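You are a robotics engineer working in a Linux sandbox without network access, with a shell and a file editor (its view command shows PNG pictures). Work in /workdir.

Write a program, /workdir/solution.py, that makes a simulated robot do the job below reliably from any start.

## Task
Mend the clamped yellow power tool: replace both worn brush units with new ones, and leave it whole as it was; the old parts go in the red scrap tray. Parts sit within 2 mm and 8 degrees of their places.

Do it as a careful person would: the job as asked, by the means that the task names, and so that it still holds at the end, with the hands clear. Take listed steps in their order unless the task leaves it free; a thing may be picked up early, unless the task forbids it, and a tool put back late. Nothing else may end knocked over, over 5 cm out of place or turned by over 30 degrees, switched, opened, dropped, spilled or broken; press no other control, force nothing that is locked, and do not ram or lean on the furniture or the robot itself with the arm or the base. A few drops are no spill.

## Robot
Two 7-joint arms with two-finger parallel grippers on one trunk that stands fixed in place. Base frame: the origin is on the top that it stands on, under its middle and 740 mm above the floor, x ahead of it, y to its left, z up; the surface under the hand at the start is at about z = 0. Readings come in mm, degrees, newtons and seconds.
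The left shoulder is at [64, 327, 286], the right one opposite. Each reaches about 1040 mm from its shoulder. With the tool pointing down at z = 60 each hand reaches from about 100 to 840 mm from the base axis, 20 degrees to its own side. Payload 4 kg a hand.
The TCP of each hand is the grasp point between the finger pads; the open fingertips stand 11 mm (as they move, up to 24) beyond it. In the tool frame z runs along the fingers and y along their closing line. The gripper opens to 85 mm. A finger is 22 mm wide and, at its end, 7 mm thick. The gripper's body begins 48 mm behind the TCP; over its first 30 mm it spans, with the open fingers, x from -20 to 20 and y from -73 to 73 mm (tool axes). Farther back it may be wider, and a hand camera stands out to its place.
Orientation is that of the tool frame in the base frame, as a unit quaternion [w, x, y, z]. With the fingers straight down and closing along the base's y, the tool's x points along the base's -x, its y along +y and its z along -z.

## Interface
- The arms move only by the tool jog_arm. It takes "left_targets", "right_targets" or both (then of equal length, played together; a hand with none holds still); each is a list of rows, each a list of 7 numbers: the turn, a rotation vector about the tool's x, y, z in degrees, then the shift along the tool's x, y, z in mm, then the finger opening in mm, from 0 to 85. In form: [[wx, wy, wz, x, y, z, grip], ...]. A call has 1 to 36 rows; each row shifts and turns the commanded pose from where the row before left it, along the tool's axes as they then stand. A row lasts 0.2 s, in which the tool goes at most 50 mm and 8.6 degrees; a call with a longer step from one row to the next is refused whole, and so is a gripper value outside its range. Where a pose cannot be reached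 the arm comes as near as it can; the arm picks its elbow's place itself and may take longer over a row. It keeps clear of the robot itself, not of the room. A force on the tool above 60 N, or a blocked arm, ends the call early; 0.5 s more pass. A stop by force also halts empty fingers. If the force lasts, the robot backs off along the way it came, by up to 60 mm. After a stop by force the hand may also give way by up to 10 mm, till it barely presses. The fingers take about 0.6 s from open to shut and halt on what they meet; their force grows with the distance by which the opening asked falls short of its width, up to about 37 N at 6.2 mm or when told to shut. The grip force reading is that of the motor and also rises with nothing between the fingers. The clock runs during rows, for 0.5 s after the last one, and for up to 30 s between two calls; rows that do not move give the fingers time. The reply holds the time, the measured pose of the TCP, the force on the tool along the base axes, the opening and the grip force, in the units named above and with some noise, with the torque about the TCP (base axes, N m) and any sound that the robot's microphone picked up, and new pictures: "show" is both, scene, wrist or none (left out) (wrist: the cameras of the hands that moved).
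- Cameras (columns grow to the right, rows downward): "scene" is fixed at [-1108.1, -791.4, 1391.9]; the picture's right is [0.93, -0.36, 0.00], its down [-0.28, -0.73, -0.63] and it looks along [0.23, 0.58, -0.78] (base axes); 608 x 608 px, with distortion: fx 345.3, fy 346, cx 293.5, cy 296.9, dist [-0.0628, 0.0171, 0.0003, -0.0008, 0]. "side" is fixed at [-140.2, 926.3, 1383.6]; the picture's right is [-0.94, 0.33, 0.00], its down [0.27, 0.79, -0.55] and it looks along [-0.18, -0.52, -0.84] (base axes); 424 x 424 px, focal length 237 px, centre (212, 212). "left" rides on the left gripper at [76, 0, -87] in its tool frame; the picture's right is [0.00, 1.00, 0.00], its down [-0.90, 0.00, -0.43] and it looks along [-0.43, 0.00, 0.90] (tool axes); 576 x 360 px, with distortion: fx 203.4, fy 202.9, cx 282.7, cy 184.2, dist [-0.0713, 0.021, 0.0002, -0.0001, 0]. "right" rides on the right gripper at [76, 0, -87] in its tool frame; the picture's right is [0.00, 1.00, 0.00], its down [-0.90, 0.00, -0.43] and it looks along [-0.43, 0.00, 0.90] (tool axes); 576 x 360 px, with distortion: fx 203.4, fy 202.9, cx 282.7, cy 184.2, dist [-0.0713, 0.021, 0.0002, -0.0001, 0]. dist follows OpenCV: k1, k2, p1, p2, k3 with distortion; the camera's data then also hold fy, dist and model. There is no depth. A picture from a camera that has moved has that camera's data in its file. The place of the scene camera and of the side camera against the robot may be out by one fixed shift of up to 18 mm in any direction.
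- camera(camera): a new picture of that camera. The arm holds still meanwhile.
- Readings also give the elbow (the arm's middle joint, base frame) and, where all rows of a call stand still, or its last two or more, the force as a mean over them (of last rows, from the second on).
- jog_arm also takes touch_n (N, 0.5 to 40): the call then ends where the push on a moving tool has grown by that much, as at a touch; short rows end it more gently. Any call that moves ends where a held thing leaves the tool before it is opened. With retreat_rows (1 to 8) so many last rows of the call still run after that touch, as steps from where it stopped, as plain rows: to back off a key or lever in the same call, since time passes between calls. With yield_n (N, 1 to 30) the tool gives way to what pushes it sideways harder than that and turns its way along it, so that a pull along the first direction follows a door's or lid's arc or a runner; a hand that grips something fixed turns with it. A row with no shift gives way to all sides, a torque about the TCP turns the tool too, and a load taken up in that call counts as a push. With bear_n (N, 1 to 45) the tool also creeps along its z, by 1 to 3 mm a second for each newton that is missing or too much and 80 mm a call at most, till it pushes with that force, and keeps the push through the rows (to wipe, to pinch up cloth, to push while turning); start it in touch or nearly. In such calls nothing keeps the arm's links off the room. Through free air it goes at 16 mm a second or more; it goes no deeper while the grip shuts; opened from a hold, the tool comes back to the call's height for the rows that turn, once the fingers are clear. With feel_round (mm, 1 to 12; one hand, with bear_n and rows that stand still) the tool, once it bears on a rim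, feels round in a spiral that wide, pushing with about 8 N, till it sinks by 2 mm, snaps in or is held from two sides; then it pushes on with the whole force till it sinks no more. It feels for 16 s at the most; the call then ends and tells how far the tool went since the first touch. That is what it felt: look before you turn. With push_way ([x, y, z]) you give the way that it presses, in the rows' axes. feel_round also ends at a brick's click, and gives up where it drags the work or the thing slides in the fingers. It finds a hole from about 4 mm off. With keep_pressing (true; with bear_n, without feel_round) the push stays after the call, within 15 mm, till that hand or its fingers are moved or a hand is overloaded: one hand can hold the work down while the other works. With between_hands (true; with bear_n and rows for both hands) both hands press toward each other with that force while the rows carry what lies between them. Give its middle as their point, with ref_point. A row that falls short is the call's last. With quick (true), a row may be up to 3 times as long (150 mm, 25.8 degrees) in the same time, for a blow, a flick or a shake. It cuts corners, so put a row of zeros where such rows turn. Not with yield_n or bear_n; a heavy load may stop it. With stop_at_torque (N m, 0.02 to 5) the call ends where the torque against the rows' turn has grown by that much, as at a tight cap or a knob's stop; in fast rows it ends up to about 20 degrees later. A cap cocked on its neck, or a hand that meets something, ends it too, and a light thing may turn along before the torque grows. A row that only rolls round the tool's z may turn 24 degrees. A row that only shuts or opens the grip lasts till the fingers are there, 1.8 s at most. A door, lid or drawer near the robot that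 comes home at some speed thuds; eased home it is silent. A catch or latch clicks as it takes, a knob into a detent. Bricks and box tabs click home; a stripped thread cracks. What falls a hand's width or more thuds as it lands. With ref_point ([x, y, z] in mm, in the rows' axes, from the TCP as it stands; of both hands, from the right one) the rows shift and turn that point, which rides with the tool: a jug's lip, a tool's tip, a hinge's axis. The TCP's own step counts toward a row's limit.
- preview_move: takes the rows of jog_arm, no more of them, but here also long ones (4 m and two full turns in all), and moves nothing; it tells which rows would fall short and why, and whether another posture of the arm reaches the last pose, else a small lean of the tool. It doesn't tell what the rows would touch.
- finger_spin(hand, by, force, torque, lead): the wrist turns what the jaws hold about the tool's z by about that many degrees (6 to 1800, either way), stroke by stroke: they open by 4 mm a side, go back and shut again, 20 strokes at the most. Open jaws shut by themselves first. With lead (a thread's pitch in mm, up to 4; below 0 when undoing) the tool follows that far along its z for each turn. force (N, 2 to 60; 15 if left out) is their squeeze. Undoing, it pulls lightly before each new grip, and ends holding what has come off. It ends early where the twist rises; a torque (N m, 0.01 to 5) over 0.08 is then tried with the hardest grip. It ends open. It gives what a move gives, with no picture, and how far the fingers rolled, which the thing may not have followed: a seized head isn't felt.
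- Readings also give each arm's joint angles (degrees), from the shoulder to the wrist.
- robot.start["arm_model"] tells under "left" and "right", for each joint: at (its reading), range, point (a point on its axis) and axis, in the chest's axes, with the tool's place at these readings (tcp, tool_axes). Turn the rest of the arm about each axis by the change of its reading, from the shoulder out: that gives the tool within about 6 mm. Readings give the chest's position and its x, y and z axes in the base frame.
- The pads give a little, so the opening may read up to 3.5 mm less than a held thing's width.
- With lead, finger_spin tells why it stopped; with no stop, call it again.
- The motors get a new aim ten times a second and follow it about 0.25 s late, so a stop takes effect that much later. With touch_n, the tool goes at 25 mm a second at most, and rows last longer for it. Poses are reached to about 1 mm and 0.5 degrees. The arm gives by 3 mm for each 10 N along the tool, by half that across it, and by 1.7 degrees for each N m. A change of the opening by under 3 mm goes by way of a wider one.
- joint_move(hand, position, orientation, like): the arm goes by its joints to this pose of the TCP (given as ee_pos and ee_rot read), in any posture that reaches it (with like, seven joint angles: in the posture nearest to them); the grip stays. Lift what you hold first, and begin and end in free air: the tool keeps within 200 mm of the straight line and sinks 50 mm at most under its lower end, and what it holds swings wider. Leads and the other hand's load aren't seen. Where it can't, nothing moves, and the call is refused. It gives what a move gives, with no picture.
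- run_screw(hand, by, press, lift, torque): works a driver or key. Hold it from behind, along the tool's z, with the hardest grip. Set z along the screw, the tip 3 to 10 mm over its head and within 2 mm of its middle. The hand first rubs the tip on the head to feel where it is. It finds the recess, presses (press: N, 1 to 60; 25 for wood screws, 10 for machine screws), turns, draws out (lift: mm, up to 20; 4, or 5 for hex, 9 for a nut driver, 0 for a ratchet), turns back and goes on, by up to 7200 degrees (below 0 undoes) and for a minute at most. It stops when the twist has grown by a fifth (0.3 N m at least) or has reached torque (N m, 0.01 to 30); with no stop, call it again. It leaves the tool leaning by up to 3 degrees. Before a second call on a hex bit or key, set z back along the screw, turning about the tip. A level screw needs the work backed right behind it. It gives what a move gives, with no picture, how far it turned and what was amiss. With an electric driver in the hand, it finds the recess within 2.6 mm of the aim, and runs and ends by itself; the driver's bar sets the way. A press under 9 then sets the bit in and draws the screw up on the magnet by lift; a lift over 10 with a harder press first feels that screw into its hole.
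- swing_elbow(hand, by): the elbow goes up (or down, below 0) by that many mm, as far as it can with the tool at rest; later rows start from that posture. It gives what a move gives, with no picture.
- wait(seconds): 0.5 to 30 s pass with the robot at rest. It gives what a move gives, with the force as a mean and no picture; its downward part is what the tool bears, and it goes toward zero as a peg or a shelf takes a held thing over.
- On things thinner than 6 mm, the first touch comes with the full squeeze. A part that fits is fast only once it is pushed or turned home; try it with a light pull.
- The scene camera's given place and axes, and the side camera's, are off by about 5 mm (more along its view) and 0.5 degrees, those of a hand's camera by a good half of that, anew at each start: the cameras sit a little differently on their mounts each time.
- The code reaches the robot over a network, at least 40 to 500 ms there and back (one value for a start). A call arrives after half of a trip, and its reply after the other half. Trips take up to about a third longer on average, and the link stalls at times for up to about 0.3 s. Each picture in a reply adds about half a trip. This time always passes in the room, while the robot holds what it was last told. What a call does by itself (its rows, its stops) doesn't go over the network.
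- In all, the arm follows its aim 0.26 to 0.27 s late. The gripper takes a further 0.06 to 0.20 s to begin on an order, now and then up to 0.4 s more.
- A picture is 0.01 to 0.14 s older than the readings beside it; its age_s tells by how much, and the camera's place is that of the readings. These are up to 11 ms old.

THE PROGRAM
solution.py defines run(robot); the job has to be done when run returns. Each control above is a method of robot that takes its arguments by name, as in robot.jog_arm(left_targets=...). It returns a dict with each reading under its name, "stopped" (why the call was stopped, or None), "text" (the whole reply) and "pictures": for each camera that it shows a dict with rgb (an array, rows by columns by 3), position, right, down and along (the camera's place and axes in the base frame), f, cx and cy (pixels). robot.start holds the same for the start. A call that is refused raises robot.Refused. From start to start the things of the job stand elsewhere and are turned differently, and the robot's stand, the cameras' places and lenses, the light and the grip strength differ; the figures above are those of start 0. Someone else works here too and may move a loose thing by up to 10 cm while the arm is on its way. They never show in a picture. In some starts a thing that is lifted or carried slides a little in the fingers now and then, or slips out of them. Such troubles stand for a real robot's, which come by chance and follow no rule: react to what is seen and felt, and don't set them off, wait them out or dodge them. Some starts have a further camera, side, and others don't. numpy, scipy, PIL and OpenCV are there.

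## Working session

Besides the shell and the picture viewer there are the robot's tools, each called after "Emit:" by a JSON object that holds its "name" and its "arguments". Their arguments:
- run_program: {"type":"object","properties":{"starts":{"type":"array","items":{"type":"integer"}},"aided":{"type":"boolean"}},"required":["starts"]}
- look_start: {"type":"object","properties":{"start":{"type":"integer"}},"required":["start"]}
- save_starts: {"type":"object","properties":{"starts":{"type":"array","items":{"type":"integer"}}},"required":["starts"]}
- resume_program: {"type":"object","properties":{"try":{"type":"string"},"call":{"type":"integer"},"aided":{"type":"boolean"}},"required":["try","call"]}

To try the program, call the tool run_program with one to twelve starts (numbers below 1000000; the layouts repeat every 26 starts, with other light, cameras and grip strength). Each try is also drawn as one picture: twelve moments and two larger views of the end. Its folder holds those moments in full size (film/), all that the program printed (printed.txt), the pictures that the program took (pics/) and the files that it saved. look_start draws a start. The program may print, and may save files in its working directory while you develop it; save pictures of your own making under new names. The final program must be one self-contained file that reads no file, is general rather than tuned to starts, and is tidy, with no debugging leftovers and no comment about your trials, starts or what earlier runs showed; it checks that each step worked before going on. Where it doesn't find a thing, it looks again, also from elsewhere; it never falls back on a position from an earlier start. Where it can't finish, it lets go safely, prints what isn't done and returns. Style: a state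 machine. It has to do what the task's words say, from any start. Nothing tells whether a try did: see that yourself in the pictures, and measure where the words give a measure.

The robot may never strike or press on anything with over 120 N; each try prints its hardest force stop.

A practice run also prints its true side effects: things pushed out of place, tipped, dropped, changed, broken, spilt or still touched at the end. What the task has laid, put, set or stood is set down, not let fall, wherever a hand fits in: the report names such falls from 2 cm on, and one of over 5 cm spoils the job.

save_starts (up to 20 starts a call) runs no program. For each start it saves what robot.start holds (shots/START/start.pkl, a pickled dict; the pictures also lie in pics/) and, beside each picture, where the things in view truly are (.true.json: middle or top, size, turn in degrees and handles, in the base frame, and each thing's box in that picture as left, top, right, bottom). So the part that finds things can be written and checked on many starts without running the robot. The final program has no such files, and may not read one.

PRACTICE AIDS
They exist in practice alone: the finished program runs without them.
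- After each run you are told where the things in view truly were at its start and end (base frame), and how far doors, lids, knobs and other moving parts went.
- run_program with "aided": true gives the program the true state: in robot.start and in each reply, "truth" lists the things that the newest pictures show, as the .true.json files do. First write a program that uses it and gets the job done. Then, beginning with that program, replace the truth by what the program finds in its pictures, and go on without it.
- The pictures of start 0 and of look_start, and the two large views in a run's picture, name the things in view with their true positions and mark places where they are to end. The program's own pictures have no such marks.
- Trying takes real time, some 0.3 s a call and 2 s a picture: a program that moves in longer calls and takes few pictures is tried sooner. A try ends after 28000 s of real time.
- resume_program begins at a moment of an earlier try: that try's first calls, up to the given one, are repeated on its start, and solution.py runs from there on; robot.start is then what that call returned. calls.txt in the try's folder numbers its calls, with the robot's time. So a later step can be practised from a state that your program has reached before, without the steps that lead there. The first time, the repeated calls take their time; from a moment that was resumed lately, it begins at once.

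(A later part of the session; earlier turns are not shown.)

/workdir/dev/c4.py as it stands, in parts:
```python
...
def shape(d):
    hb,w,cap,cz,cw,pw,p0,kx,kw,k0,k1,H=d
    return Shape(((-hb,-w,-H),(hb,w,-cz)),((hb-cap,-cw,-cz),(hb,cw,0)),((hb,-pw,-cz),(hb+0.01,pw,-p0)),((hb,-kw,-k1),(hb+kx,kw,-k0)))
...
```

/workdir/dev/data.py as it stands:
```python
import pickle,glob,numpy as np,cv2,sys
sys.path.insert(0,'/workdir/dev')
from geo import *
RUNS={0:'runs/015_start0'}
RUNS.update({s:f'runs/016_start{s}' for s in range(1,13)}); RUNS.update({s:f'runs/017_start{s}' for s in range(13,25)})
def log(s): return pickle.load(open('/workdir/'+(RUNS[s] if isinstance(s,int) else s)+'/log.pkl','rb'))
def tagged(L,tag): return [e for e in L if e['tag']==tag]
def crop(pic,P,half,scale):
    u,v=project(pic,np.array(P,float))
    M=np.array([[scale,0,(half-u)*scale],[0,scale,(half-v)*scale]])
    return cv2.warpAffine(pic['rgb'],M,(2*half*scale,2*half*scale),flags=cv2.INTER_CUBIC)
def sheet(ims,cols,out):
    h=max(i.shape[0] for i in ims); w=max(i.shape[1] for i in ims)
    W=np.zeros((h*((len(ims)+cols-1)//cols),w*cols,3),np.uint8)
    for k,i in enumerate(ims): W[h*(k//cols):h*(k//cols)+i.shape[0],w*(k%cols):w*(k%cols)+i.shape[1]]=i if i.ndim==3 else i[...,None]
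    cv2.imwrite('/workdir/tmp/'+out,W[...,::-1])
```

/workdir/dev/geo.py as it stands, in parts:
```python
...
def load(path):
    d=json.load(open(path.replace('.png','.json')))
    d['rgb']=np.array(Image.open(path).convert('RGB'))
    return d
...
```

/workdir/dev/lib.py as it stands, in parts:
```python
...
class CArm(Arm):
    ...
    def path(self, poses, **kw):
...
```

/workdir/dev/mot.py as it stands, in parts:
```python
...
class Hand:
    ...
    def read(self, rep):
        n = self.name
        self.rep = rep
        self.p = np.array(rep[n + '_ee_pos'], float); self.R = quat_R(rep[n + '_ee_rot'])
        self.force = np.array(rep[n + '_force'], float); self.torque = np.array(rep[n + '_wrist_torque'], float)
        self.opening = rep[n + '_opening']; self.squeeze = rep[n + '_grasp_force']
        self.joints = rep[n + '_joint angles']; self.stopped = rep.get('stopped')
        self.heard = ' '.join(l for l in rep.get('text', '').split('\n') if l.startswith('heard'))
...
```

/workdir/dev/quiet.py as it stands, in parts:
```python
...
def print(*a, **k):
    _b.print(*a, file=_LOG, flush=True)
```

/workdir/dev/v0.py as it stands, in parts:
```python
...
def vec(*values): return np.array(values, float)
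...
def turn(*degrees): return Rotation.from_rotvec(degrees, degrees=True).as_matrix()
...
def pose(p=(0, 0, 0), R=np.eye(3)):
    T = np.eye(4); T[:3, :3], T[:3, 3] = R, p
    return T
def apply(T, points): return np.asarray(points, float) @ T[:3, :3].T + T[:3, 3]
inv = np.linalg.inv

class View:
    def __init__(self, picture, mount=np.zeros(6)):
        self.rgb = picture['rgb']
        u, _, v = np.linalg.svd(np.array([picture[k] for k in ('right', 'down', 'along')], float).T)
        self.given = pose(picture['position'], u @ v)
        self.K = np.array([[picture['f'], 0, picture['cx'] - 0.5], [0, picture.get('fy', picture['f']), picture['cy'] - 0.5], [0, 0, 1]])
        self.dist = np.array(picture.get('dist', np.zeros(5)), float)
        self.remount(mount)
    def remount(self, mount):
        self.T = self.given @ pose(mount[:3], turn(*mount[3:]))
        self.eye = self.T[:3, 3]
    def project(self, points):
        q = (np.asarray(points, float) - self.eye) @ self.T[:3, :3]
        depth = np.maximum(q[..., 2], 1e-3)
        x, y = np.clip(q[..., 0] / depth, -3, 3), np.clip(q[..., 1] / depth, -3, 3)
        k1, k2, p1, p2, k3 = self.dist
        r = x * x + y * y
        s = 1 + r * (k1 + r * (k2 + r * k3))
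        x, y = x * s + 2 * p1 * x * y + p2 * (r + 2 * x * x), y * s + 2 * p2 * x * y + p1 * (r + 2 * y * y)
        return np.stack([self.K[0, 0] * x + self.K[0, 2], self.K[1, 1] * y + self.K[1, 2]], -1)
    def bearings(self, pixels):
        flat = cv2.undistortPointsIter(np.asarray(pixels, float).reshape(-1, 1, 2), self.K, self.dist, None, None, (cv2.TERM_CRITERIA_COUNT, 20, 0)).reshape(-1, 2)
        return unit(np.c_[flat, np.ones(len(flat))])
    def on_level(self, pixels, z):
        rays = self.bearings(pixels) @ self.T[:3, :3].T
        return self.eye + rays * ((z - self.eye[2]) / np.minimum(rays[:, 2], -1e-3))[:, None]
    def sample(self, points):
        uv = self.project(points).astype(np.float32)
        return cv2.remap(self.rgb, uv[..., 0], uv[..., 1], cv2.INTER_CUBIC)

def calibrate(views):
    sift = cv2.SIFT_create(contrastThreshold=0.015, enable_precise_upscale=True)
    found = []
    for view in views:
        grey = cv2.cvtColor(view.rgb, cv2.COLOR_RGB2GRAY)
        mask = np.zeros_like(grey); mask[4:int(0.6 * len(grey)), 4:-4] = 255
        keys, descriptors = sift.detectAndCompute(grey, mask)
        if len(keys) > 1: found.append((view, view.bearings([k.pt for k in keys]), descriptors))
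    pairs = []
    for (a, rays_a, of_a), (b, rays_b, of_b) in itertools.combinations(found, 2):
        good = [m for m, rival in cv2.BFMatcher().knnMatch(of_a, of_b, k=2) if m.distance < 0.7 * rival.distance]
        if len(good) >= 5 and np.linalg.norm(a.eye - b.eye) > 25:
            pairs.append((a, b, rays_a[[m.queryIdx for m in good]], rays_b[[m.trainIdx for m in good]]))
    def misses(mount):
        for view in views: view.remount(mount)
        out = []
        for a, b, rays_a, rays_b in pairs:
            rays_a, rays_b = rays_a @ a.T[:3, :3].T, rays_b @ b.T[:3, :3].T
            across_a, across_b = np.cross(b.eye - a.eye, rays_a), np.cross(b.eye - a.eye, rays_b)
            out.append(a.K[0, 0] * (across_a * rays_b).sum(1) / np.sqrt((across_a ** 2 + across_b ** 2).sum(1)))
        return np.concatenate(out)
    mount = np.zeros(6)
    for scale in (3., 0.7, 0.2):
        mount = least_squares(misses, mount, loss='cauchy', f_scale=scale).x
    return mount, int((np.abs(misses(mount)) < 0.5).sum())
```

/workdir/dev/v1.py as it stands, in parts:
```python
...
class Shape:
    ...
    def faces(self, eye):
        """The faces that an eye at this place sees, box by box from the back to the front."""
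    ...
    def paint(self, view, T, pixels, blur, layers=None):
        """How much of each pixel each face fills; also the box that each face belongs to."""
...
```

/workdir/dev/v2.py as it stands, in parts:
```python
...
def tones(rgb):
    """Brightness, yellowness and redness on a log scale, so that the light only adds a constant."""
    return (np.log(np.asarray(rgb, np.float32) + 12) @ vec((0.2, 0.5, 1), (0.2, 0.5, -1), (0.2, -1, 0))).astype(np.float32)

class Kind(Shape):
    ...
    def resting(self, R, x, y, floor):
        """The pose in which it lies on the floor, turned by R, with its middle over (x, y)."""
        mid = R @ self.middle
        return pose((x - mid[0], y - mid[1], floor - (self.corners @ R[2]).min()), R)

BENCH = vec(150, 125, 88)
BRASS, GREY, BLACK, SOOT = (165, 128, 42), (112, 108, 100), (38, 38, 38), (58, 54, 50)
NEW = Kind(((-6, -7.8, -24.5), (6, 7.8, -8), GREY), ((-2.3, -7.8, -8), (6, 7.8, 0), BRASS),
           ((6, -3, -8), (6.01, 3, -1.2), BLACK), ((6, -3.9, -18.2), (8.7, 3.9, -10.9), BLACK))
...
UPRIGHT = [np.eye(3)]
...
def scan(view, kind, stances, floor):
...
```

```bash
cd /workdir; python - <<'E'
import re
s=open('dev/v0.py').read()
old=s[s.index("class View:"):s.index("    def project(self, points):")]
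new='''class View:
    def __init__(self, picture, hand, mount):
        self.rgb, self.hand = picture['rgb'], hand
        self.K = np.array([[picture['f'], 0, picture['cx'] - 0.5], [0, picture.get('fy', picture['f']), picture['cy'] - 0.5], [0, 0, 1]])
        self.dist = np.array(picture.get('dist', np.zeros(5)), float)
        self.remount(mount)
    def remount(self, mount):
        self.T = self.hand @ mount
        self.eye = self.T[:3, 3]
'''
s=s.replace(old,new)
s=s.replace("def calibrate(views):","def calibrate(views, mount):")
s=s.replace("""    def misses(mount):
        for view in views: view.remount(mount)""","""    def misses(x):
        for view in views: view.remount(mount @ pose(x[:3], turn(*x[3:])))""")
s=s.replace("""    mount = np.zeros(6)
    for scale in (3., 0.7, 0.2):
        mount = least_squares(misses, mount, loss='cauchy', f_scale=scale).x
    return mount, int((np.abs(misses(mount)) < 0.5).sum())""","""    x = np.zeros(6)
    for scale in (3., 0.7, 0.2):
        x = least_squares(misses, x, loss='cauchy', f_scale=scale).x
    return mount @ pose(x[:3], turn(*x[3:])), int((np.abs(misses(x)) < 0.5).sum())

def given_mount(picture, hand):
    u, _, v = np.linalg.svd(np.array([picture[k] for k in ('right', 'down', 'along')], float).T)
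    return inv(hand) @ pose(picture['position'], u @ v)""")
open('dev/v0.py','w').write(s)
E
cat > dev/ev.py <<'E'
import sys,time,os; sys.path.insert(0,'/workdir/dev')
from data import log,tagged,sheet,pickle
from v2 import *
np.set_printoptions(suppress=True,linewidth=220,precision=2)
def yaw(T): return np.degrees(np.arctan2(T[1,0],T[0,0]))
def upose(t):
    R=turn(0,0,t['yaw']-90); return pose(vec(*t['centre'][:2],t['foot_top_z'][1])-R[:,0]*1.5,R)
def hand(e): return pose(e['p'],e['R'])
F='/workdir/tmp/mounts.pkl'
if not os.path.exists(F):
    M={}
    for s in range(25):
        L=log(s); m=given_mount(L[0]['pic'],hand(L[0]))
        M[s]=calibrate([View(e['pic'],hand(e),m) for e in L[:7]],m)[0]
    pickle.dump(M,open(F,'wb'))
M=pickle.load(open(F,'rb'))
def view(s,e): return View(e['pic'],hand(e),M[s])
def outline(v,shape,T,half=40,scale=5,at=None):
    c=v.project(apply(T,shape.corners).mean(0) if at is None else at)
    A=np.array([[scale,0,(half-c[0])*scale],[0,scale,(half-c[1])*scale]])
    im=cv2.warpAffine(v.rgb,A,(2*half*scale,2*half*scale),flags=cv2.INTER_CUBIC)
    for _,qs in shape.faces(apply(inv(T),v.eye)):
        for q in qs:
            uv=v.project(apply(T,q))@A[:,:2].T+A[:,2]
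            cv2.polylines(im,[(uv*16).astype(np.int32)],True,(0,255,0),1,cv2.LINE_AA,4)
    return im
E
cat > dev/c8.py <<'E'
from ev import *
for s in range(25):
    L=log(s); o=[]
    truth=[t for t in tagged(L,'spares')[0]['truth'] if 'new brush' in t['name']]
    for e in (L[3],L[5],tagged(L,'spares')[0]):
        v=view(s,e); t0=time.time()
        hits=scan(v,NEW,UPRIGHT,4.)
        r=[]
        for sc,T in hits[:4]:
            d=[np.linalg.norm((T[:3,3]-upose(t)[:3,3])[:2]) for t in truth]; k=int(np.argmin(d))
            r.append('%.2f%s'%(sc,'*(%.0f,%.0f)'%(d[k],(yaw(T)-yaw(upose(truth[k]))+180)%360-180) if d[k]<10 else '[%d,%d]'%tuple(T[:2,3])))
        o.append(' '.join(r))
    print(s,' | '.join(o),'%.1fs'%(time.time()-t0),flush=True)
E
cd dev; python c8.py; python - <<'E'
import pickle
S=pickle.load(open('/workdir/shots/25/start.pkl','rb'))
for j in S['arm_model']['right']['joints'] if 'joints' in S['arm_model']['right'] else [S['arm_model']['right']]: print(j)
E
```

```text
0 0.74[100,27] 0.70[101,124] 0.68[158,120] 0.65*(4,-178) | 0.72[168,128] 0.67[115,129] 0.67[134,-27] 0.65*(5,-178) | 0.85*(2,10) 0.77*(2,2) 0.76[129,159] 0.69[144,57] 2.3s
1 0.71[100,27] 0.70[101,122] 0.69[100,-22] 0.66[159,118] | 0.70[167,124] 0.68[175,-39] 0.66[115,126] 0.65[134,-26] | 0.73[129,159] 0.71*(0,8) 0.70[143,58] 0.64[151,92] 2.2s
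2 0.72[101,26] 0.70[102,121] 0.70[101,-22] 0.69[157,118] | 0.72[166,124] 0.68[174,-40] 0.68[116,125] 0.67[136,-25] | 0.73[129,159] 0.69[145,58] 0.66[152,90] 0.58[135,11] 2.2s
3 0.73[102,27] 0.72[101,122] 0.70[102,-22] 0.67[157,119] | 0.72[166,125] 0.66[175,-28] 0.66[115,126] 0.66[136,-27] | 0.79*(2,-1) 0.74[129,159] 0.69[139,52] 0.66[152,90] 2.2s
4 0.73[101,123] 0.72[100,27] 0.67[158,119] 0.66*(4,-179) | 0.71[165,126] 0.68[114,127] 0.67[138,-26] 0.67[175,-40] | 0.84*(2,9) 0.74[130,159] 0.69[139,51] 0.68*(2,1) 2.3s
5 0.73[101,26] 0.72[102,121] 0.70[101,-22] 0.66[159,118] | 0.73[166,125] 0.70[175,-41] 0.67[115,126] 0.65[136,-26] | 0.73[130,159] 0.69[145,59] 0.65[151,89] 0.58[136,-3] 2.2s
6 0.74[101,120] 0.72[101,25] 0.70[101,-25] 0.65[159,116] | 0.70[167,126] 0.68[115,127] 0.68[135,-24] 0.67[175,-43] | 0.75[130,159] 0.75*(5,-180) 0.72[-53,265] 0.70[138,50] 2.3s
7 0.74[102,26] 0.73[102,121] 0.68[158,118] 0.63[102,-20] | 0.72[166,126] 0.70[174,-40] 0.67[114,127] 0.66[136,-26] | 0.79*(2,10) 0.75[131,159] 0.69[140,51] 0.64[152,87] 2.2s
8 0.74[100,25] 0.73[101,122] 0.68[157,118] 0.67*(3,173) | 0.72[167,127] 0.69[116,127] 0.66[135,-25] 0.64[169,185] | 0.75[128,160] 0.69[143,58] 0.64[137,141] 0.63[151,87] 2.2s
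9 0.73[101,27] 0.71[101,-23] 0.70[102,122] 0.68[159,118] | 0.73[166,127] 0.68[114,128] 0.67[175,-41] 0.65[138,-25] | 0.77[129,159] 0.73*(2,-1) 0.72[138,52] 0.69[138,140] 2.3s
10 0.71[102,26] 0.70[102,120] 0.70[102,-23] 0.67*(1,-5) | 0.70[165,126] 0.69[174,-43] 0.67[114,127] 0.65*(2,-165) | 0.74[130,159] 0.70[144,58] 0.64[151,89] 0.59[137,27] 2.2s
11 0.74[100,26] 0.73[99,-24] 0.72[100,122] 0.66*(4,-174) | 0.71[166,126] 0.66[165,186] 0.66[115,127] 0.66*(6,-174) | 0.85*(2,-6) 0.75[130,159] 0.70[139,51] 0.66[150,89] 2.3s
12 0.74[101,122] 0.74[101,26] 0.66[158,118] 0.62[101,-25] | 0.72[166,127] 0.69[175,-40] 0.66[116,128] 0.66[134,-26] | 0.76[130,160] 0.69[138,51] 0.62[151,88] 0.58[136,21] 2.3s
13 0.74[101,122] 0.72[102,26] 0.71[102,-23] 0.67[158,118] | 0.71[166,126] 0.69[115,126] 0.68[175,-29] 0.65[136,-26] | 0.82*(2,8) 0.76*(3,0) 0.74[130,159] 0.69[139,52] 2.2s
14 0.73[101,27] 0.72[101,123] 0.72[100,-22] 0.66*(1,1) | 0.72[167,127] 0.68*(3,-159) 0.68[134,-26] 0.67[115,128] | 0.75[129,160] 0.72*(2,-179) 0.70[139,51] 0.65[152,88] 2.3s
15 0.71[102,121] 0.71[102,26] 0.70[102,-23] 0.68[159,118] | 0.71[166,127] 0.70[175,-40] 0.67[115,127] 0.66[137,-26] | 0.81*(2,11) 0.77*(2,3) 0.75[130,158] 0.69[139,51] 2.2s
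16 0.72[101,27] 0.71[102,121] 0.70[101,-21] 0.66[159,119] | 0.71[167,125] 0.69[175,-39] 0.68[116,125] 0.67[137,-27] | 0.80*(3,11) 0.74[129,159] 0.69[145,58] 0.65[152,90] 2.3s
17 0.72[102,123] 0.72[102,27] 0.71[102,-22] 0.67[159,119] | 0.71[166,126] 0.69[175,-39] 0.67[175,-15] 0.66[134,-27] | 0.79*(2,7) 0.76[129,160] 0.72*(2,-1) 0.70[140,51] 2.2s
18 0.73[101,27] 0.72[101,123] 0.72[102,-22] 0.66[158,118] | 0.72[167,126] 0.69[175,-36] 0.68[116,126] 0.67[135,-27] | 0.76[130,158] 0.74*(2,-3) 0.70[138,51] 0.64[151,89] 2.2s
19 0.74[100,27] 0.72[100,123] 0.72[99,-22] 0.69*(4,177) | 0.71[167,126] 0.69[175,-37] 0.68[116,126] 0.67[163,187] | 0.79*(3,-3) 0.75[130,159] 0.69[139,51] 0.66[150,89] 2.2s
20 0.74[100,28] 0.73[101,124] 0.71[99,-22] 0.65[158,119] | 0.71[167,125] 0.69[176,-37] 0.67[135,-27] 0.67[115,127] | 0.75[129,160] 0.70[138,51] 0.64[151,88] 0.61*(2,-3) 2.2s
21 0.72[100,28] 0.70[100,123] 0.65[154,120] 0.64*(1,-2) | 0.71[166,125] 0.68[175,-30] 0.65[116,125] 0.65*(2,-170) | 0.75[130,158] 0.69[139,52] 0.64[150,89] 0.60[136,26] 2.2s
22 0.76[100,27] 0.71[102,124] 0.68[158,120] 0.65*(1,-6) | 0.73[167,127] 0.69[116,128] 0.67[134,-26] 0.62[122,-2] | 0.74[130,159] 0.67[139,54] 0.63[150,88] 0.61[135,21] 2.2s
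23 0.73[101,27] 0.72[101,121] 0.71[101,-24] 0.66[157,118] | 0.71[166,127] 0.69[175,-40] 0.66[114,128] 0.65[136,-26] | 0.76[130,159] 0.76*(2,8) 0.70[140,51] 0.62[151,88] 2.3s
24 0.71[100,28] 0.70[101,123] 0.70[101,-21] 0.65[157,119] | 0.70[166,125] 0.69[175,-36] 0.66[137,-27] 0.66[114,125] | 0.74[129,160] 0.73*(2,9) 0.72*(2,1) 0.70[140,53] 2.2s
{'at': [25.28, 12.66, -17.37, 86.56, 3.79, 81.36, 137.17], 'range': [[-175.0, 175.0], [-126.0, 126.0], [-175.0, 175.0], [2.0, 145.0], [-175.0, 175.0], [-117.0, 117.0], [-175.0, 175.0]], 'point': [[60.0, -330.0, -128.3], [62.3, -334.9, 0.0], [106.7, -320.9, 205.3], [144.1, -296.5, 411.0], [291.0, -151.8, 380.1], [367.7, -80.4, 364.2], [367.5, -80.3, 196.7]], 'axis': [[0.0, 0.0, 1.0], [-0.4271, 0.9042, 0.0], [-0.1981, -0.0936, -0.9757], [-0.671, 0.7386, 0.0654], [-0.7251, -0.672, 0.1502], [-0.6797, 0.7334, 0.0001], [0.0001, 0.0, 1.0]], 'slides': [False, False, False, False, False, False, False], 'tcp': [367.5, -80.3, 54.7], 'tool_axes': [[-1.0, 0.0001, 0.0001], [0.0001, 1.0, 0.0], [-0.0001, 0.0, -1.0]]}
```

```bash
cd /workdir/dev; cat > c9.py <<'E'
from ev import *
ims=[]
for s in (1,2,5,6,12,21):
    L=log(s)
    ims+=[L[3]['pic']['rgb'][:240],tagged(L,'spares')[0]['pic']['rgb'][:240],tagged(L,'new_far')[0]['pic']['rgb'][:240]]
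sheet(ims,3,'m1.png')
E
python c9.py
```

```text
(no output)
```

View /workdir/tmp/m1.png

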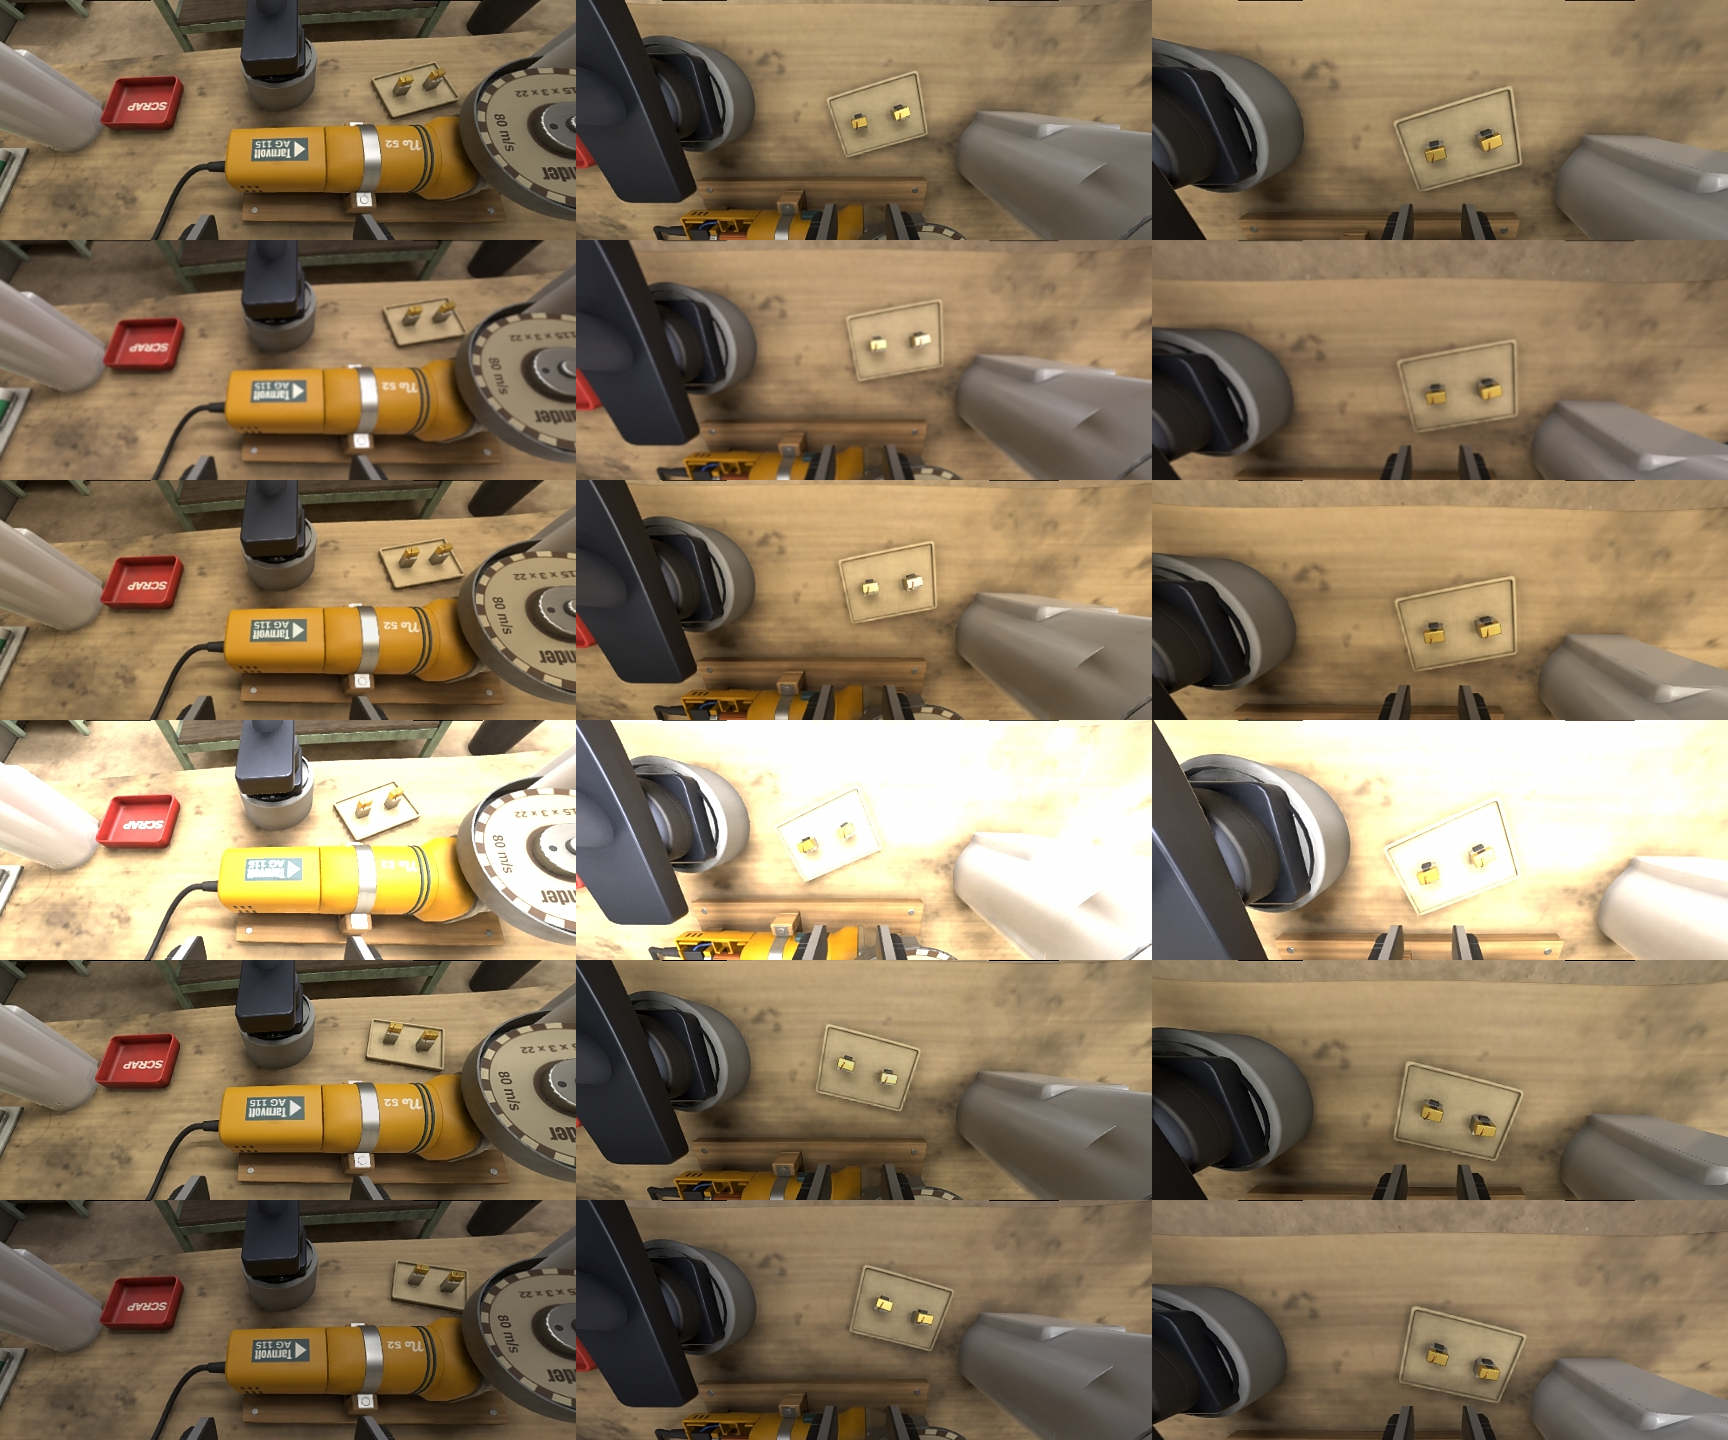

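```bash
cd /workdir/dev; cat > v3.py <<'E'
from v2 import *
import v2
def match(view, kind, stances, spot, reach, yaws=range(0, 360, 15), rim=0.4):
    ring = spot + reach * vec((1, 0, 0), (0, 1, 0), (-1, 0, 0), (0, -1, 0))
    play = np.abs(view.project(ring) - view.project(spot)).max(0)
    span = np.ptp(view.project(spot + kind.corners), axis=0).max()
    step = max(1, int(span / 20))
    height, width = np.array(view.rgb.shape[:2]) // step
    scene = tones(cv2.resize(view.rgb[:height * step, :width * step], (width, height), interpolation=cv2.INTER_AREA))
    hits = []
    for stance, yaw in itertools.product(stances, yaws):
        T = kind.resting(turn(0, 0, yaw) @ stance, *spot)
        corners = view.project(apply(T, kind.corners)) / step
        border = max(2.5, rim * span / step)
        low, high = np.floor(corners.min(0) - border).astype(int), np.ceil(corners.max(0) + border).astype(int)
        start = np.maximum(low - play / step, 0).astype(int)
        stop = np.minimum(high + play / step, (width, height)).astype(int)
        if (stop - start < high - low).any(): continue
        grid = np.mgrid[low[1]:high[1], low[0]:high[0]][::-1].reshape(2, -1).T
        fill, owner = kind.paint(view, T, grid * step + (step - 1) / 2, 0.4 + 0.5 * step)
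        likeness = -1
        for rgb in kind.looks:
            picture = fill @ rgb[owner] + (1 - fill.sum(1))[:, None] * BENCH
            likeness = np.maximum(likeness, cv2.matchTemplate(scene[start[1]:stop[1], start[0]:stop[0]], tones(picture).reshape(*(high - low)[::-1], 3), cv2.TM_CCOEFF_NORMED))
        middle = apply(T, kind.middle)
        for _ in range(2):
            _, score, _, at = cv2.minMaxLoc(likeness)
            moved = view.on_level(view.project(middle) + (start + at - low) * step, middle[2])[0]
            hits.append((score, pose(T[:3, 3] + moved - middle, T[:3, :3])))
            cv2.circle(likeness, at, int(0.7 * span / step), -1, -1)
    return sorted(hits, key=lambda hit: -hit[0])
v2.match=match
NEW = Kind(((-6, -7.8, -24.5), (6, 7.8, -8), (95,92,86)), ((-2.3, -7.8, -8), (6, 7.8, -0.01), (130,98,34)),((-2.3, -7.8, -0.01), (6, 7.8, 0), BRASS),
           ((6, -3, -8), (6.01, 3, -1.2), BLACK), ((6, -3.9, -18.2), (8.7, 3.9, -10.9), BLACK))
NEW.looks=[]
for top in ((160,122,42),(235,195,85),(255,250,200)):
    r=NEW.rgb.copy(); r[2]=top; NEW.looks.append(r)
E
cat > c8.py <<'E'
from ev import *
from v3 import *
for s in range(int(sys.argv[1]),25,2):
    L=log(s); o=[]
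    truth=[t for t in tagged(L,'spares')[0]['truth'] if 'new brush' in t['name']]
    for e in (L[3],L[5],tagged(L,'spares')[0],tagged(L,'new_far')[0]):
        v=view(s,e); t0=time.time()
        hits=scan(v,NEW,UPRIGHT,4.)
        r=[]
        for sc,T in hits[:3]:
            d=[np.linalg.norm((T[:3,3]-upose(t)[:3,3])[:2]) for t in truth]; k=int(np.argmin(d))
            r.append('%.2f%s'%(sc,'*(%.0f,%.0f)'%(d[k],(yaw(T)-yaw(upose(truth[k]))+180)%360-180) if d[k]<10 else '[%d,%d]'%tuple(T[:2,3])))
        o.append(' '.join(r))
    print(s,' | '.join(o),'%.1fs'%(time.time()-t0),flush=True)
E
export OMP_NUM_THREADS=1 OPENBLAS_NUM_THREADS=1; python c8.py 0 > ../tmp/a.txt & python c8.py 1 > ../tmp/b.txt; wait; cat ../tmp/a.txt ../tmp/b.txt | sort -n
```

```text
0 0.66*(5,-178) 0.64*(3,-170) 0.60[101,23] | 0.66*(3,170) 0.58*(3,2) 0.52[115,129] | 0.85*(2,10) 0.80*(2,2) 0.57[129,159] | 0.88*(1,10) 0.81*(2,2) 5.1s
1 0.63*(2,-180) 0.60*(3,-172) 0.59[100,24] | 0.60*(2,-0) 0.57[175,-39] 0.55*(3,168) | 0.74*(2,8) 0.67*(2,-0) 0.58[153,93] | 0.83*(0,8) 0.78*(1,-0) 5.4s
2 0.67*(2,-174) 0.65*(2,174) 0.59[102,25] | 0.66*(4,-174) 0.59[174,-40] 0.56[174,-20] | 0.67*(1,6) 0.65*(2,-6) 0.59[152,90] | 0.90*(1,-6) 0.83*(2,6) 5.5s
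3 0.64*(2,-1) 0.64*(3,-169) 0.61[101,24] | 0.63*(3,171) 0.60*(5,179) 0.56[175,-21] | 0.80*(1,-1) 0.63*(1,11) 0.58[152,91] | 0.87*(1,-1) 0.78*(1,11) 5.4s
4 0.68*(1,-179) 0.62*(2,-171) 0.60[102,24] | 0.57[175,-40] 0.54[115,128] 0.52[163,128] | 0.82*(2,9) 0.78*(2,1) 0.58[152,90] | 0.89*(1,9) 0.80*(1,1) 0.42[-23,-26] 5.3s
5 0.63*(3,-175) 0.61*(4,-167) 0.60[101,24] | 0.59[175,-41] 0.59*(1,5) 0.56[174,-19] | 0.61*(1,5) 0.59[151,90] 0.55[129,159] | 0.84*(2,-7) 0.73*(1,5) 5.3s
6 0.61[101,26] 0.59[102,127] 0.56[101,-25] | 0.57[175,-43] 0.54[175,11] 0.53[116,131] | 0.75*(2,-180) 0.69[-53,265] 0.66*(7,-68) | 0.81*(1,-0) 0.60*(6,-68) 0.55[-51,251] 5.5s
7 0.65*(1,-10) 0.63*(1,2) 0.62[102,24] | 0.58[174,-40] 0.56[174,-19] 0.53[116,129] | 0.81*(2,10) 0.68*(1,2) 0.57[152,87] | 0.85*(1,10) 0.78*(1,2) 0.41[-16,-34] 5.5s
8 0.63[100,23] 0.62*(3,5) 0.61*(3,173) | 0.58*(2,5) 0.53[190,97] 0.51[116,127] | 0.73*(2,-7) 0.73*(0,5) 0.56[128,158] | 0.87*(1,-7) 0.67*(2,5) 0.42[-48,348] 5.6s
9 0.64*(1,-1) 0.62*(1,-9) 0.61[101,25] | 0.58[175,-41] 0.53*(3,-169) 0.51[190,97] | 0.76*(3,-1) 0.65*(2,11) 0.57[151,88] | 0.86*(1,-1) 0.76*(2,11) 5.6s
10 0.69*(1,-5) 0.65*(1,3) 0.60[102,23] | 0.66*(2,-165) 0.58[174,-41] 0.54[189,97] | 0.71*(1,3) 0.69*(2,175) 0.57[151,90] | 0.89*(1,3) 0.83*(1,-5) 0.41[-52,349] 5.5s
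11 0.67*(4,-174) 0.65*(0,-6) 0.62[99,24] | 0.65*(2,6) 0.54*(2,174) 0.52[190,96] | 0.84*(2,-6) 0.62*(1,6) 0.58[150,89] | 0.90*(1,-6) 0.82*(2,6) 5.6s
12 0.62[101,23] 0.61*(2,-3) 0.60*(1,-11) | 0.61*(3,-171) 0.57[175,-40] 0.52[116,130] | 0.58*(2,-3) 0.56[130,158] 0.55[151,88] | 0.80*(1,-3) 0.70*(2,9) 5.5s
13 0.61[102,23] 0.61*(1,0) 0.60*(1,8) | 0.57[174,-39] 0.55*(5,-180) 0.53[116,128] | 0.81*(3,8) 0.79*(2,0) 0.56[152,90] | 0.86*(1,8) 0.77*(2,0) 5.8s
14 0.69*(1,1) 0.67*(1,9) 0.60[100,25] | 0.68*(3,-159) 0.53[192,-25] 0.53[116,130] | 0.75*(1,-179) 0.70*(1,9) 0.58[152,88] | 0.91*(0,9) 0.83*(1,1) 0.41[-51,349] 6.0s
15 0.67*(1,-9) 0.66*(2,-177) 0.60[102,23] | 0.58[175,-40] 0.56[174,-20] 0.53[190,97] | 0.83*(2,3) 0.80*(2,11) 0.58[151,88] | 0.88*(1,-9) 0.85*(1,3) 6.2s
16 0.67*(2,11) 0.64*(1,3) 0.60[103,24] | 0.67*(3,-177) 0.58[175,-39] 0.54[190,97] | 0.80*(2,11) 0.79*(2,3) 0.58[152,91] | 0.88*(1,-9) 0.82*(1,3) 5.5s
17 0.64*(2,-1) 0.63*(2,-13) 0.60[102,27] | 0.65*(3,179) 0.59[175,-39] 0.57[175,-10] | 0.80*(2,7) 0.75*(3,179) 0.59[151,90] | 0.86*(1,7) 0.81*(2,-1) 5.6s
18 0.68*(0,9) 0.67*(2,-3) 0.61[102,24] | 0.66*(3,-171) 0.57[175,-24] 0.53[116,128] | 0.83*(2,-3) 0.70*(3,9) 0.57[151,89] | 0.88*(1,-3) 0.77*(2,9) 5.8s
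19 0.69*(2,9) 0.66*(4,177) 0.61[100,24] | 0.64*(2,9) 0.56[175,-8] 0.56[175,-37] | 0.81*(3,-3) 0.67*(2,-11) 0.59[150,90] | 0.91*(1,-3) 0.80*(1,9) 6.0s
20 0.62*(2,-171) 0.62[100,27] 0.61*(2,-3) | 0.56[176,-22] 0.52[116,128] 0.51[163,128] | 0.69*(2,-3) 0.64*(2,9) 0.57[151,89] | 0.87*(1,-3) 0.74*(1,9) 5.4s
21 0.66*(1,-2) 0.64*(0,-10) 0.60[100,28] | 0.63*(2,-170) 0.57[175,-23] 0.54*(1,18) | 0.65*(1,10) 0.64*(2,-2) 0.57[150,90] | 0.85*(1,-2) 0.72*(3,-10) 0.41[-50,351] 5.4s
22 0.66*(1,2) 0.66*(2,-6) 0.61[100,23] | 0.53[116,128] 0.52[191,97] 0.51[174,-37] | 0.73*(3,-6) 0.69*(1,2) 0.56[152,89] | 0.85*(1,2) 0.76*(3,-6) 5.5s
23 0.60[101,25] 0.58*(3,-180) 0.57*(2,-172) | 0.58[175,-40] 0.56[175,-19] 0.53[189,98] | 0.79*(2,8) 0.56[130,159] 0.55[151,88] | 0.82*(0,8) 0.72*(1,-0) 5.6s
24 0.65*(1,1) 0.63*(2,9) 0.59[102,24] | 0.61*(3,-159) 0.57[175,-36] 0.56[175,9] | 0.80*(2,1) 0.79*(1,9) 0.58[150,92] | 0.88*(0,9) 0.82*(2,1) 6.3s
```

```bash
cd /workdir/dev; cat > c10.py <<'E'
from ev import *
from v3 import *
ims=[]
for s in range(int(sys.argv[1]),25,2):
    L=log(s); o=[]
    for far,near in zip(tagged(L,'new_far'),tagged(L,'new_near')):
        t=min([t for t in near['truth'] if 'new brush' in t['name']],key=lambda t:np.linalg.norm(vec(*t['centre'])-near['p'])); U=upose(t)
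        v=view(s,near); t0=time.time()
        sc,T=match(v,NEW,UPRIGHT,np.r_[U[:2,3]+(2,-2),4],15)[0]
        T1,q=fit([v],NEW,T,(3,3,0,0,0,10),3)
        T2,q2=fit([v,view(s,far)],NEW,T,(3,3,3,0,0,10),3)
        d=lambda T:'(%5.1f %5.1f %5.1f %4.0f)'%(*(inv(U)@T)[:3,3],yaw(inv(U)@T))
        o.append('%.2f %s  %s q%.2f  %s q%.2f %.1fs'%(sc,d(T),d(T1),q,d(T2),q2,time.time()-t0))
        ims.append(outline(v,NEW,T2,30,4))
    print(s,' | '.join(o),flush=True)
sheet(ims,7,'m%s.png'%sys.argv[1])
E
export OMP_NUM_THREADS=1 OPENBLAS_NUM_THREADS=1; python c10.py 0 > ../tmp/a.txt & python c10.py 1 > ../tmp/b.txt; wait; cat ../tmp/a.txt ../tmp/b.txt | sort -n
```

```text
0 0.85 (  1.0  -0.6  -0.5    5)  (  0.6   0.3  -0.5   -0) q0.86  ( -0.5   0.5  -2.4   -0) q0.85 0.4s | 0.88 (  0.6   0.5  -0.5   -3)  (  0.2   0.3  -0.5   -1) q0.85  (  0.0   0.2  -0.8   -0) q0.86 0.3s
1 0.84 ( -0.3  -0.0  -0.5    3)  ( -0.2   0.4  -0.5   -0) q0.85  ( -0.4   0.4  -0.7    0) q0.82 0.3s | 0.83 (  0.1   0.4  -0.5   -5)  ( -0.1  -0.2  -0.5    0) q0.80  (  0.2  -0.3  -0.1    1) q0.80 0.3s
2 0.86 (  1.4   0.8  -0.5   -6)  (  0.8   0.0  -0.5    1) q0.90  (  0.3   0.0  -1.5    1) q0.89 0.3s | 0.85 (  0.9   0.9  -0.5    1)  (  0.7   0.8  -0.5    0) q0.84  (  0.8   0.7  -0.7    1) q0.87 0.3s
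3 0.82 (  1.1   0.6  -0.5   -1)  (  0.4   0.4  -0.5    0) q0.80  (  0.9   0.5   0.4    0) q0.81 0.3s | 0.82 (  1.3  -0.9  -0.5    6)  (  0.5  -0.4  -0.5    0) q0.84  (  0.4  -0.4  -0.6    0) q0.82 0.3s
4 0.87 (  0.6  -0.0  -0.5    4)  (  0.3   0.3  -0.5    0) q0.87  ( -0.3   0.0  -1.7    1) q0.88 0.3s | 0.89 (  0.0   0.3  -0.5   -4)  ( -0.1   0.0  -0.5   -0) q0.93  ( -0.4   0.0  -1.0   -0) q0.92 0.3s
5 0.84 (  0.5   0.9  -0.5   -7)  (  0.1   0.7  -0.5   -0) q0.86  ( -0.7   0.6  -2.0    0) q0.84 0.3s | 0.81 (  0.9   0.1  -0.5   -0)  (  0.4   0.0  -0.5   -0) q0.88  (  0.5  -0.1  -0.2    1) q0.86 0.3s
6 0.82 (  0.0   0.4  -0.5   -5)  ( -0.0   0.2  -0.5   -2) q0.87  ( -0.0   0.2  -0.5   -2) q0.88 0.3s | 0.81 (  1.3  -0.4  -0.5    2)  (  0.7  -0.4  -0.5   -1) q0.89  (  0.1  -0.4  -1.7   -1) q0.87 0.3s
7 0.79 (  0.7   0.2  -0.5   -5)  ( -0.0  -0.3  -0.5   -0) q0.83  ( -0.5  -0.4  -1.5    1) q0.84 0.3s | 0.84 (  0.9  -0.4  -0.5    2)  (  0.6  -0.3  -0.5   -0) q0.87  (  0.1  -0.4  -1.4    0) q0.87 0.3s
8 0.85 (  0.3  -0.5  -0.5    3)  ( -0.3  -0.1  -0.5   -1) q0.89  ( -0.3  -0.1  -0.5   -1) q0.88 0.3s | 0.83 (  1.5  -0.2  -0.5   -5)  (  0.7  -0.6  -0.5   -1) q0.95  ( -0.1  -0.6  -1.9   -0) q0.90 0.3s
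9 0.78 (  1.2  -0.4  -0.5    4)  (  0.8   0.2  -0.5   -1) q0.75  (  0.4   0.1  -1.3    0) q0.78 0.4s | 0.80 (  1.3   0.9  -0.5   -4)  (  0.5   0.4  -0.5   -0) q0.78  (  0.5   0.4  -0.5    0) q0.79 0.3s
10 0.81 (  0.6   0.4  -0.5   -7)  ( -0.1  -0.0  -0.5   -0) q0.75  ( -0.1   0.0  -0.8   -0) q0.80 0.3s | 0.84 (  0.7  -1.0  -0.5   -0)  ( -0.1  -0.5  -0.5   -0) q0.85  ( -0.0  -0.5  -0.6    0) q0.86 0.3s
11 0.85 (  0.2   0.1  -0.5   -6)  (  0.1  -0.0  -0.5   -0) q0.88  (  0.7  -0.1   0.7    0) q0.88 0.3s | 0.87 (  0.5   0.1  -0.5    1)  (  0.1  -0.0  -0.5    0) q0.89  (  0.1   0.1  -0.6   -0) q0.88 0.3s
12 0.78 (  0.4  -0.2  -0.5    2)  ( -0.2   0.3  -0.5    0) q0.75  ( -0.4   0.2  -0.8    0) q0.77 0.3s | 0.77 (  0.7   1.0  -0.5   -6)  (  0.0   0.5  -0.5    0) q0.79  (  0.1   0.4  -0.2    0) q0.79 0.3s
13 0.79 (  0.8  -0.8  -0.5    8)  (  0.2  -0.3  -0.5   -0) q0.81  ( -0.4  -0.4  -1.6    0) q0.83 0.3s | 0.83 (  0.2   0.4  -0.5   -0)  ( -0.3   0.3  -0.5    0) q0.83  (  0.1   0.3   0.2    0) q0.84 0.2s
14 0.84 (  0.2   0.1  -0.5   -1)  ( -0.0   0.0  -0.5   -0) q0.88  ( -0.0  -0.0  -0.7    0) q0.90 0.3s | 0.81 (  0.4  -0.5  -0.5    6)  ( -0.6   0.3  -0.5    1) q0.86  ( -0.4   0.4  -0.9    1) q0.88 0.3s
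15 0.86 (  0.5  -0.2  -0.5    6)  (  0.4   0.2  -0.5   -0) q0.88  (  0.1   0.2  -1.0   -1) q0.88 0.3s | 0.88 ( -0.0  -0.6  -0.5   -2)  ( -0.2  -0.2  -0.5   -1) q0.86  ( -0.2  -0.3  -0.5   -1) q0.86 0.3s
16 0.82 (  0.7  -0.6  -0.5   -4)  (  0.3  -0.6  -0.5    0) q0.86  (  0.1  -0.6  -0.9    1) q0.87 0.3s | 0.43 (  1.3  -0.8  -0.5    8)  (  0.0  -0.0  -0.5   -0) q0.47  ( -2.9   0.9  -5.4   -1) q0.48 0.5s
17 0.81 (  0.7  -1.4  -0.5    7)  ( -0.2  -0.5  -0.5   -0) q0.79  ( -0.4  -0.5  -0.9   -0) q0.79 0.3s | 0.81 (  1.0  -0.2  -0.5   -1)  (  0.1   0.0  -0.5   -0) q0.84  (  0.7   0.0   0.7    0) q0.82 0.3s
18 0.80 (  0.4  -0.2  -0.5    2)  (  0.1   0.4  -0.5   -1) q0.80  ( -0.7   0.2  -2.0    0) q0.82 0.3s | 0.80 (  0.6   0.3  -0.5   -6)  (  0.2   0.1  -0.5   -0) q0.81  ( -0.3   0.1  -1.5    0) q0.83 0.3s
19 0.85 (  0.1   0.2  -0.5    7)  ( -0.2   0.5  -0.5   -0) q0.86  ( -0.2   0.4  -1.0   -0) q0.87 0.4s | 0.88 (  0.5  -0.2  -0.5   -1)  ( -0.3  -0.0  -0.5   -1) q0.90  (  0.1  -0.1   0.0   -0) q0.90 0.3s
20 0.85 (  0.2  -0.1  -0.5   -3)  (  0.2   0.0  -0.5    0) q0.86  (  0.4  -0.1   0.1    1) q0.85 0.3s | 0.87 (  0.5  -0.0  -0.5    4)  ( -0.2   0.3  -0.5   -0) q0.89  ( -0.1   0.2  -0.2    0) q0.88 0.3s
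21 0.80 (  0.5  -0.3  -0.5    3)  (  0.3  -0.1  -0.5   -0) q0.77  ( -0.4  -0.2  -1.9    0) q0.80 0.3s | 0.81 (  0.8   1.1  -0.5   -5)  (  0.6   0.9  -0.5    0) q0.81  (  1.0   0.8   0.5    1) q0.82 0.3s
22 0.83 (  0.7   0.4  -0.5    2)  (  0.4   0.5  -0.5    0) q0.88  ( -0.6   0.4  -2.5    1) q0.85 0.3s | 0.84 (  1.8   0.9  -0.5   -6)  (  0.9   0.3  -0.5    1) q0.86  (  0.9   0.4  -0.6    1) q0.86 0.3s
23 0.85 (  0.6  -0.8  -0.5    3)  (  0.2  -0.0  -0.5   -1) q0.82  ( -0.3  -0.0  -1.4   -1) q0.80 0.3s | 0.84 (  0.6   0.1  -0.5    2)  (  0.4   0.0  -0.5   -0) q0.78  (  0.6  -0.0  -0.1    0) q0.80 0.3s
24 0.82 (  0.3  -0.6  -0.5   -1)  ( -0.3  -0.6  -0.5    0) q0.81  ( -0.3  -0.5  -0.8    1) q0.83 0.3s | 0.79 (  0.4  -0.5  -0.5    6)  ( -0.3   0.1  -0.5    0) q0.75  ( -0.8   0.1  -1.5    1) q0.79 0.3s
```

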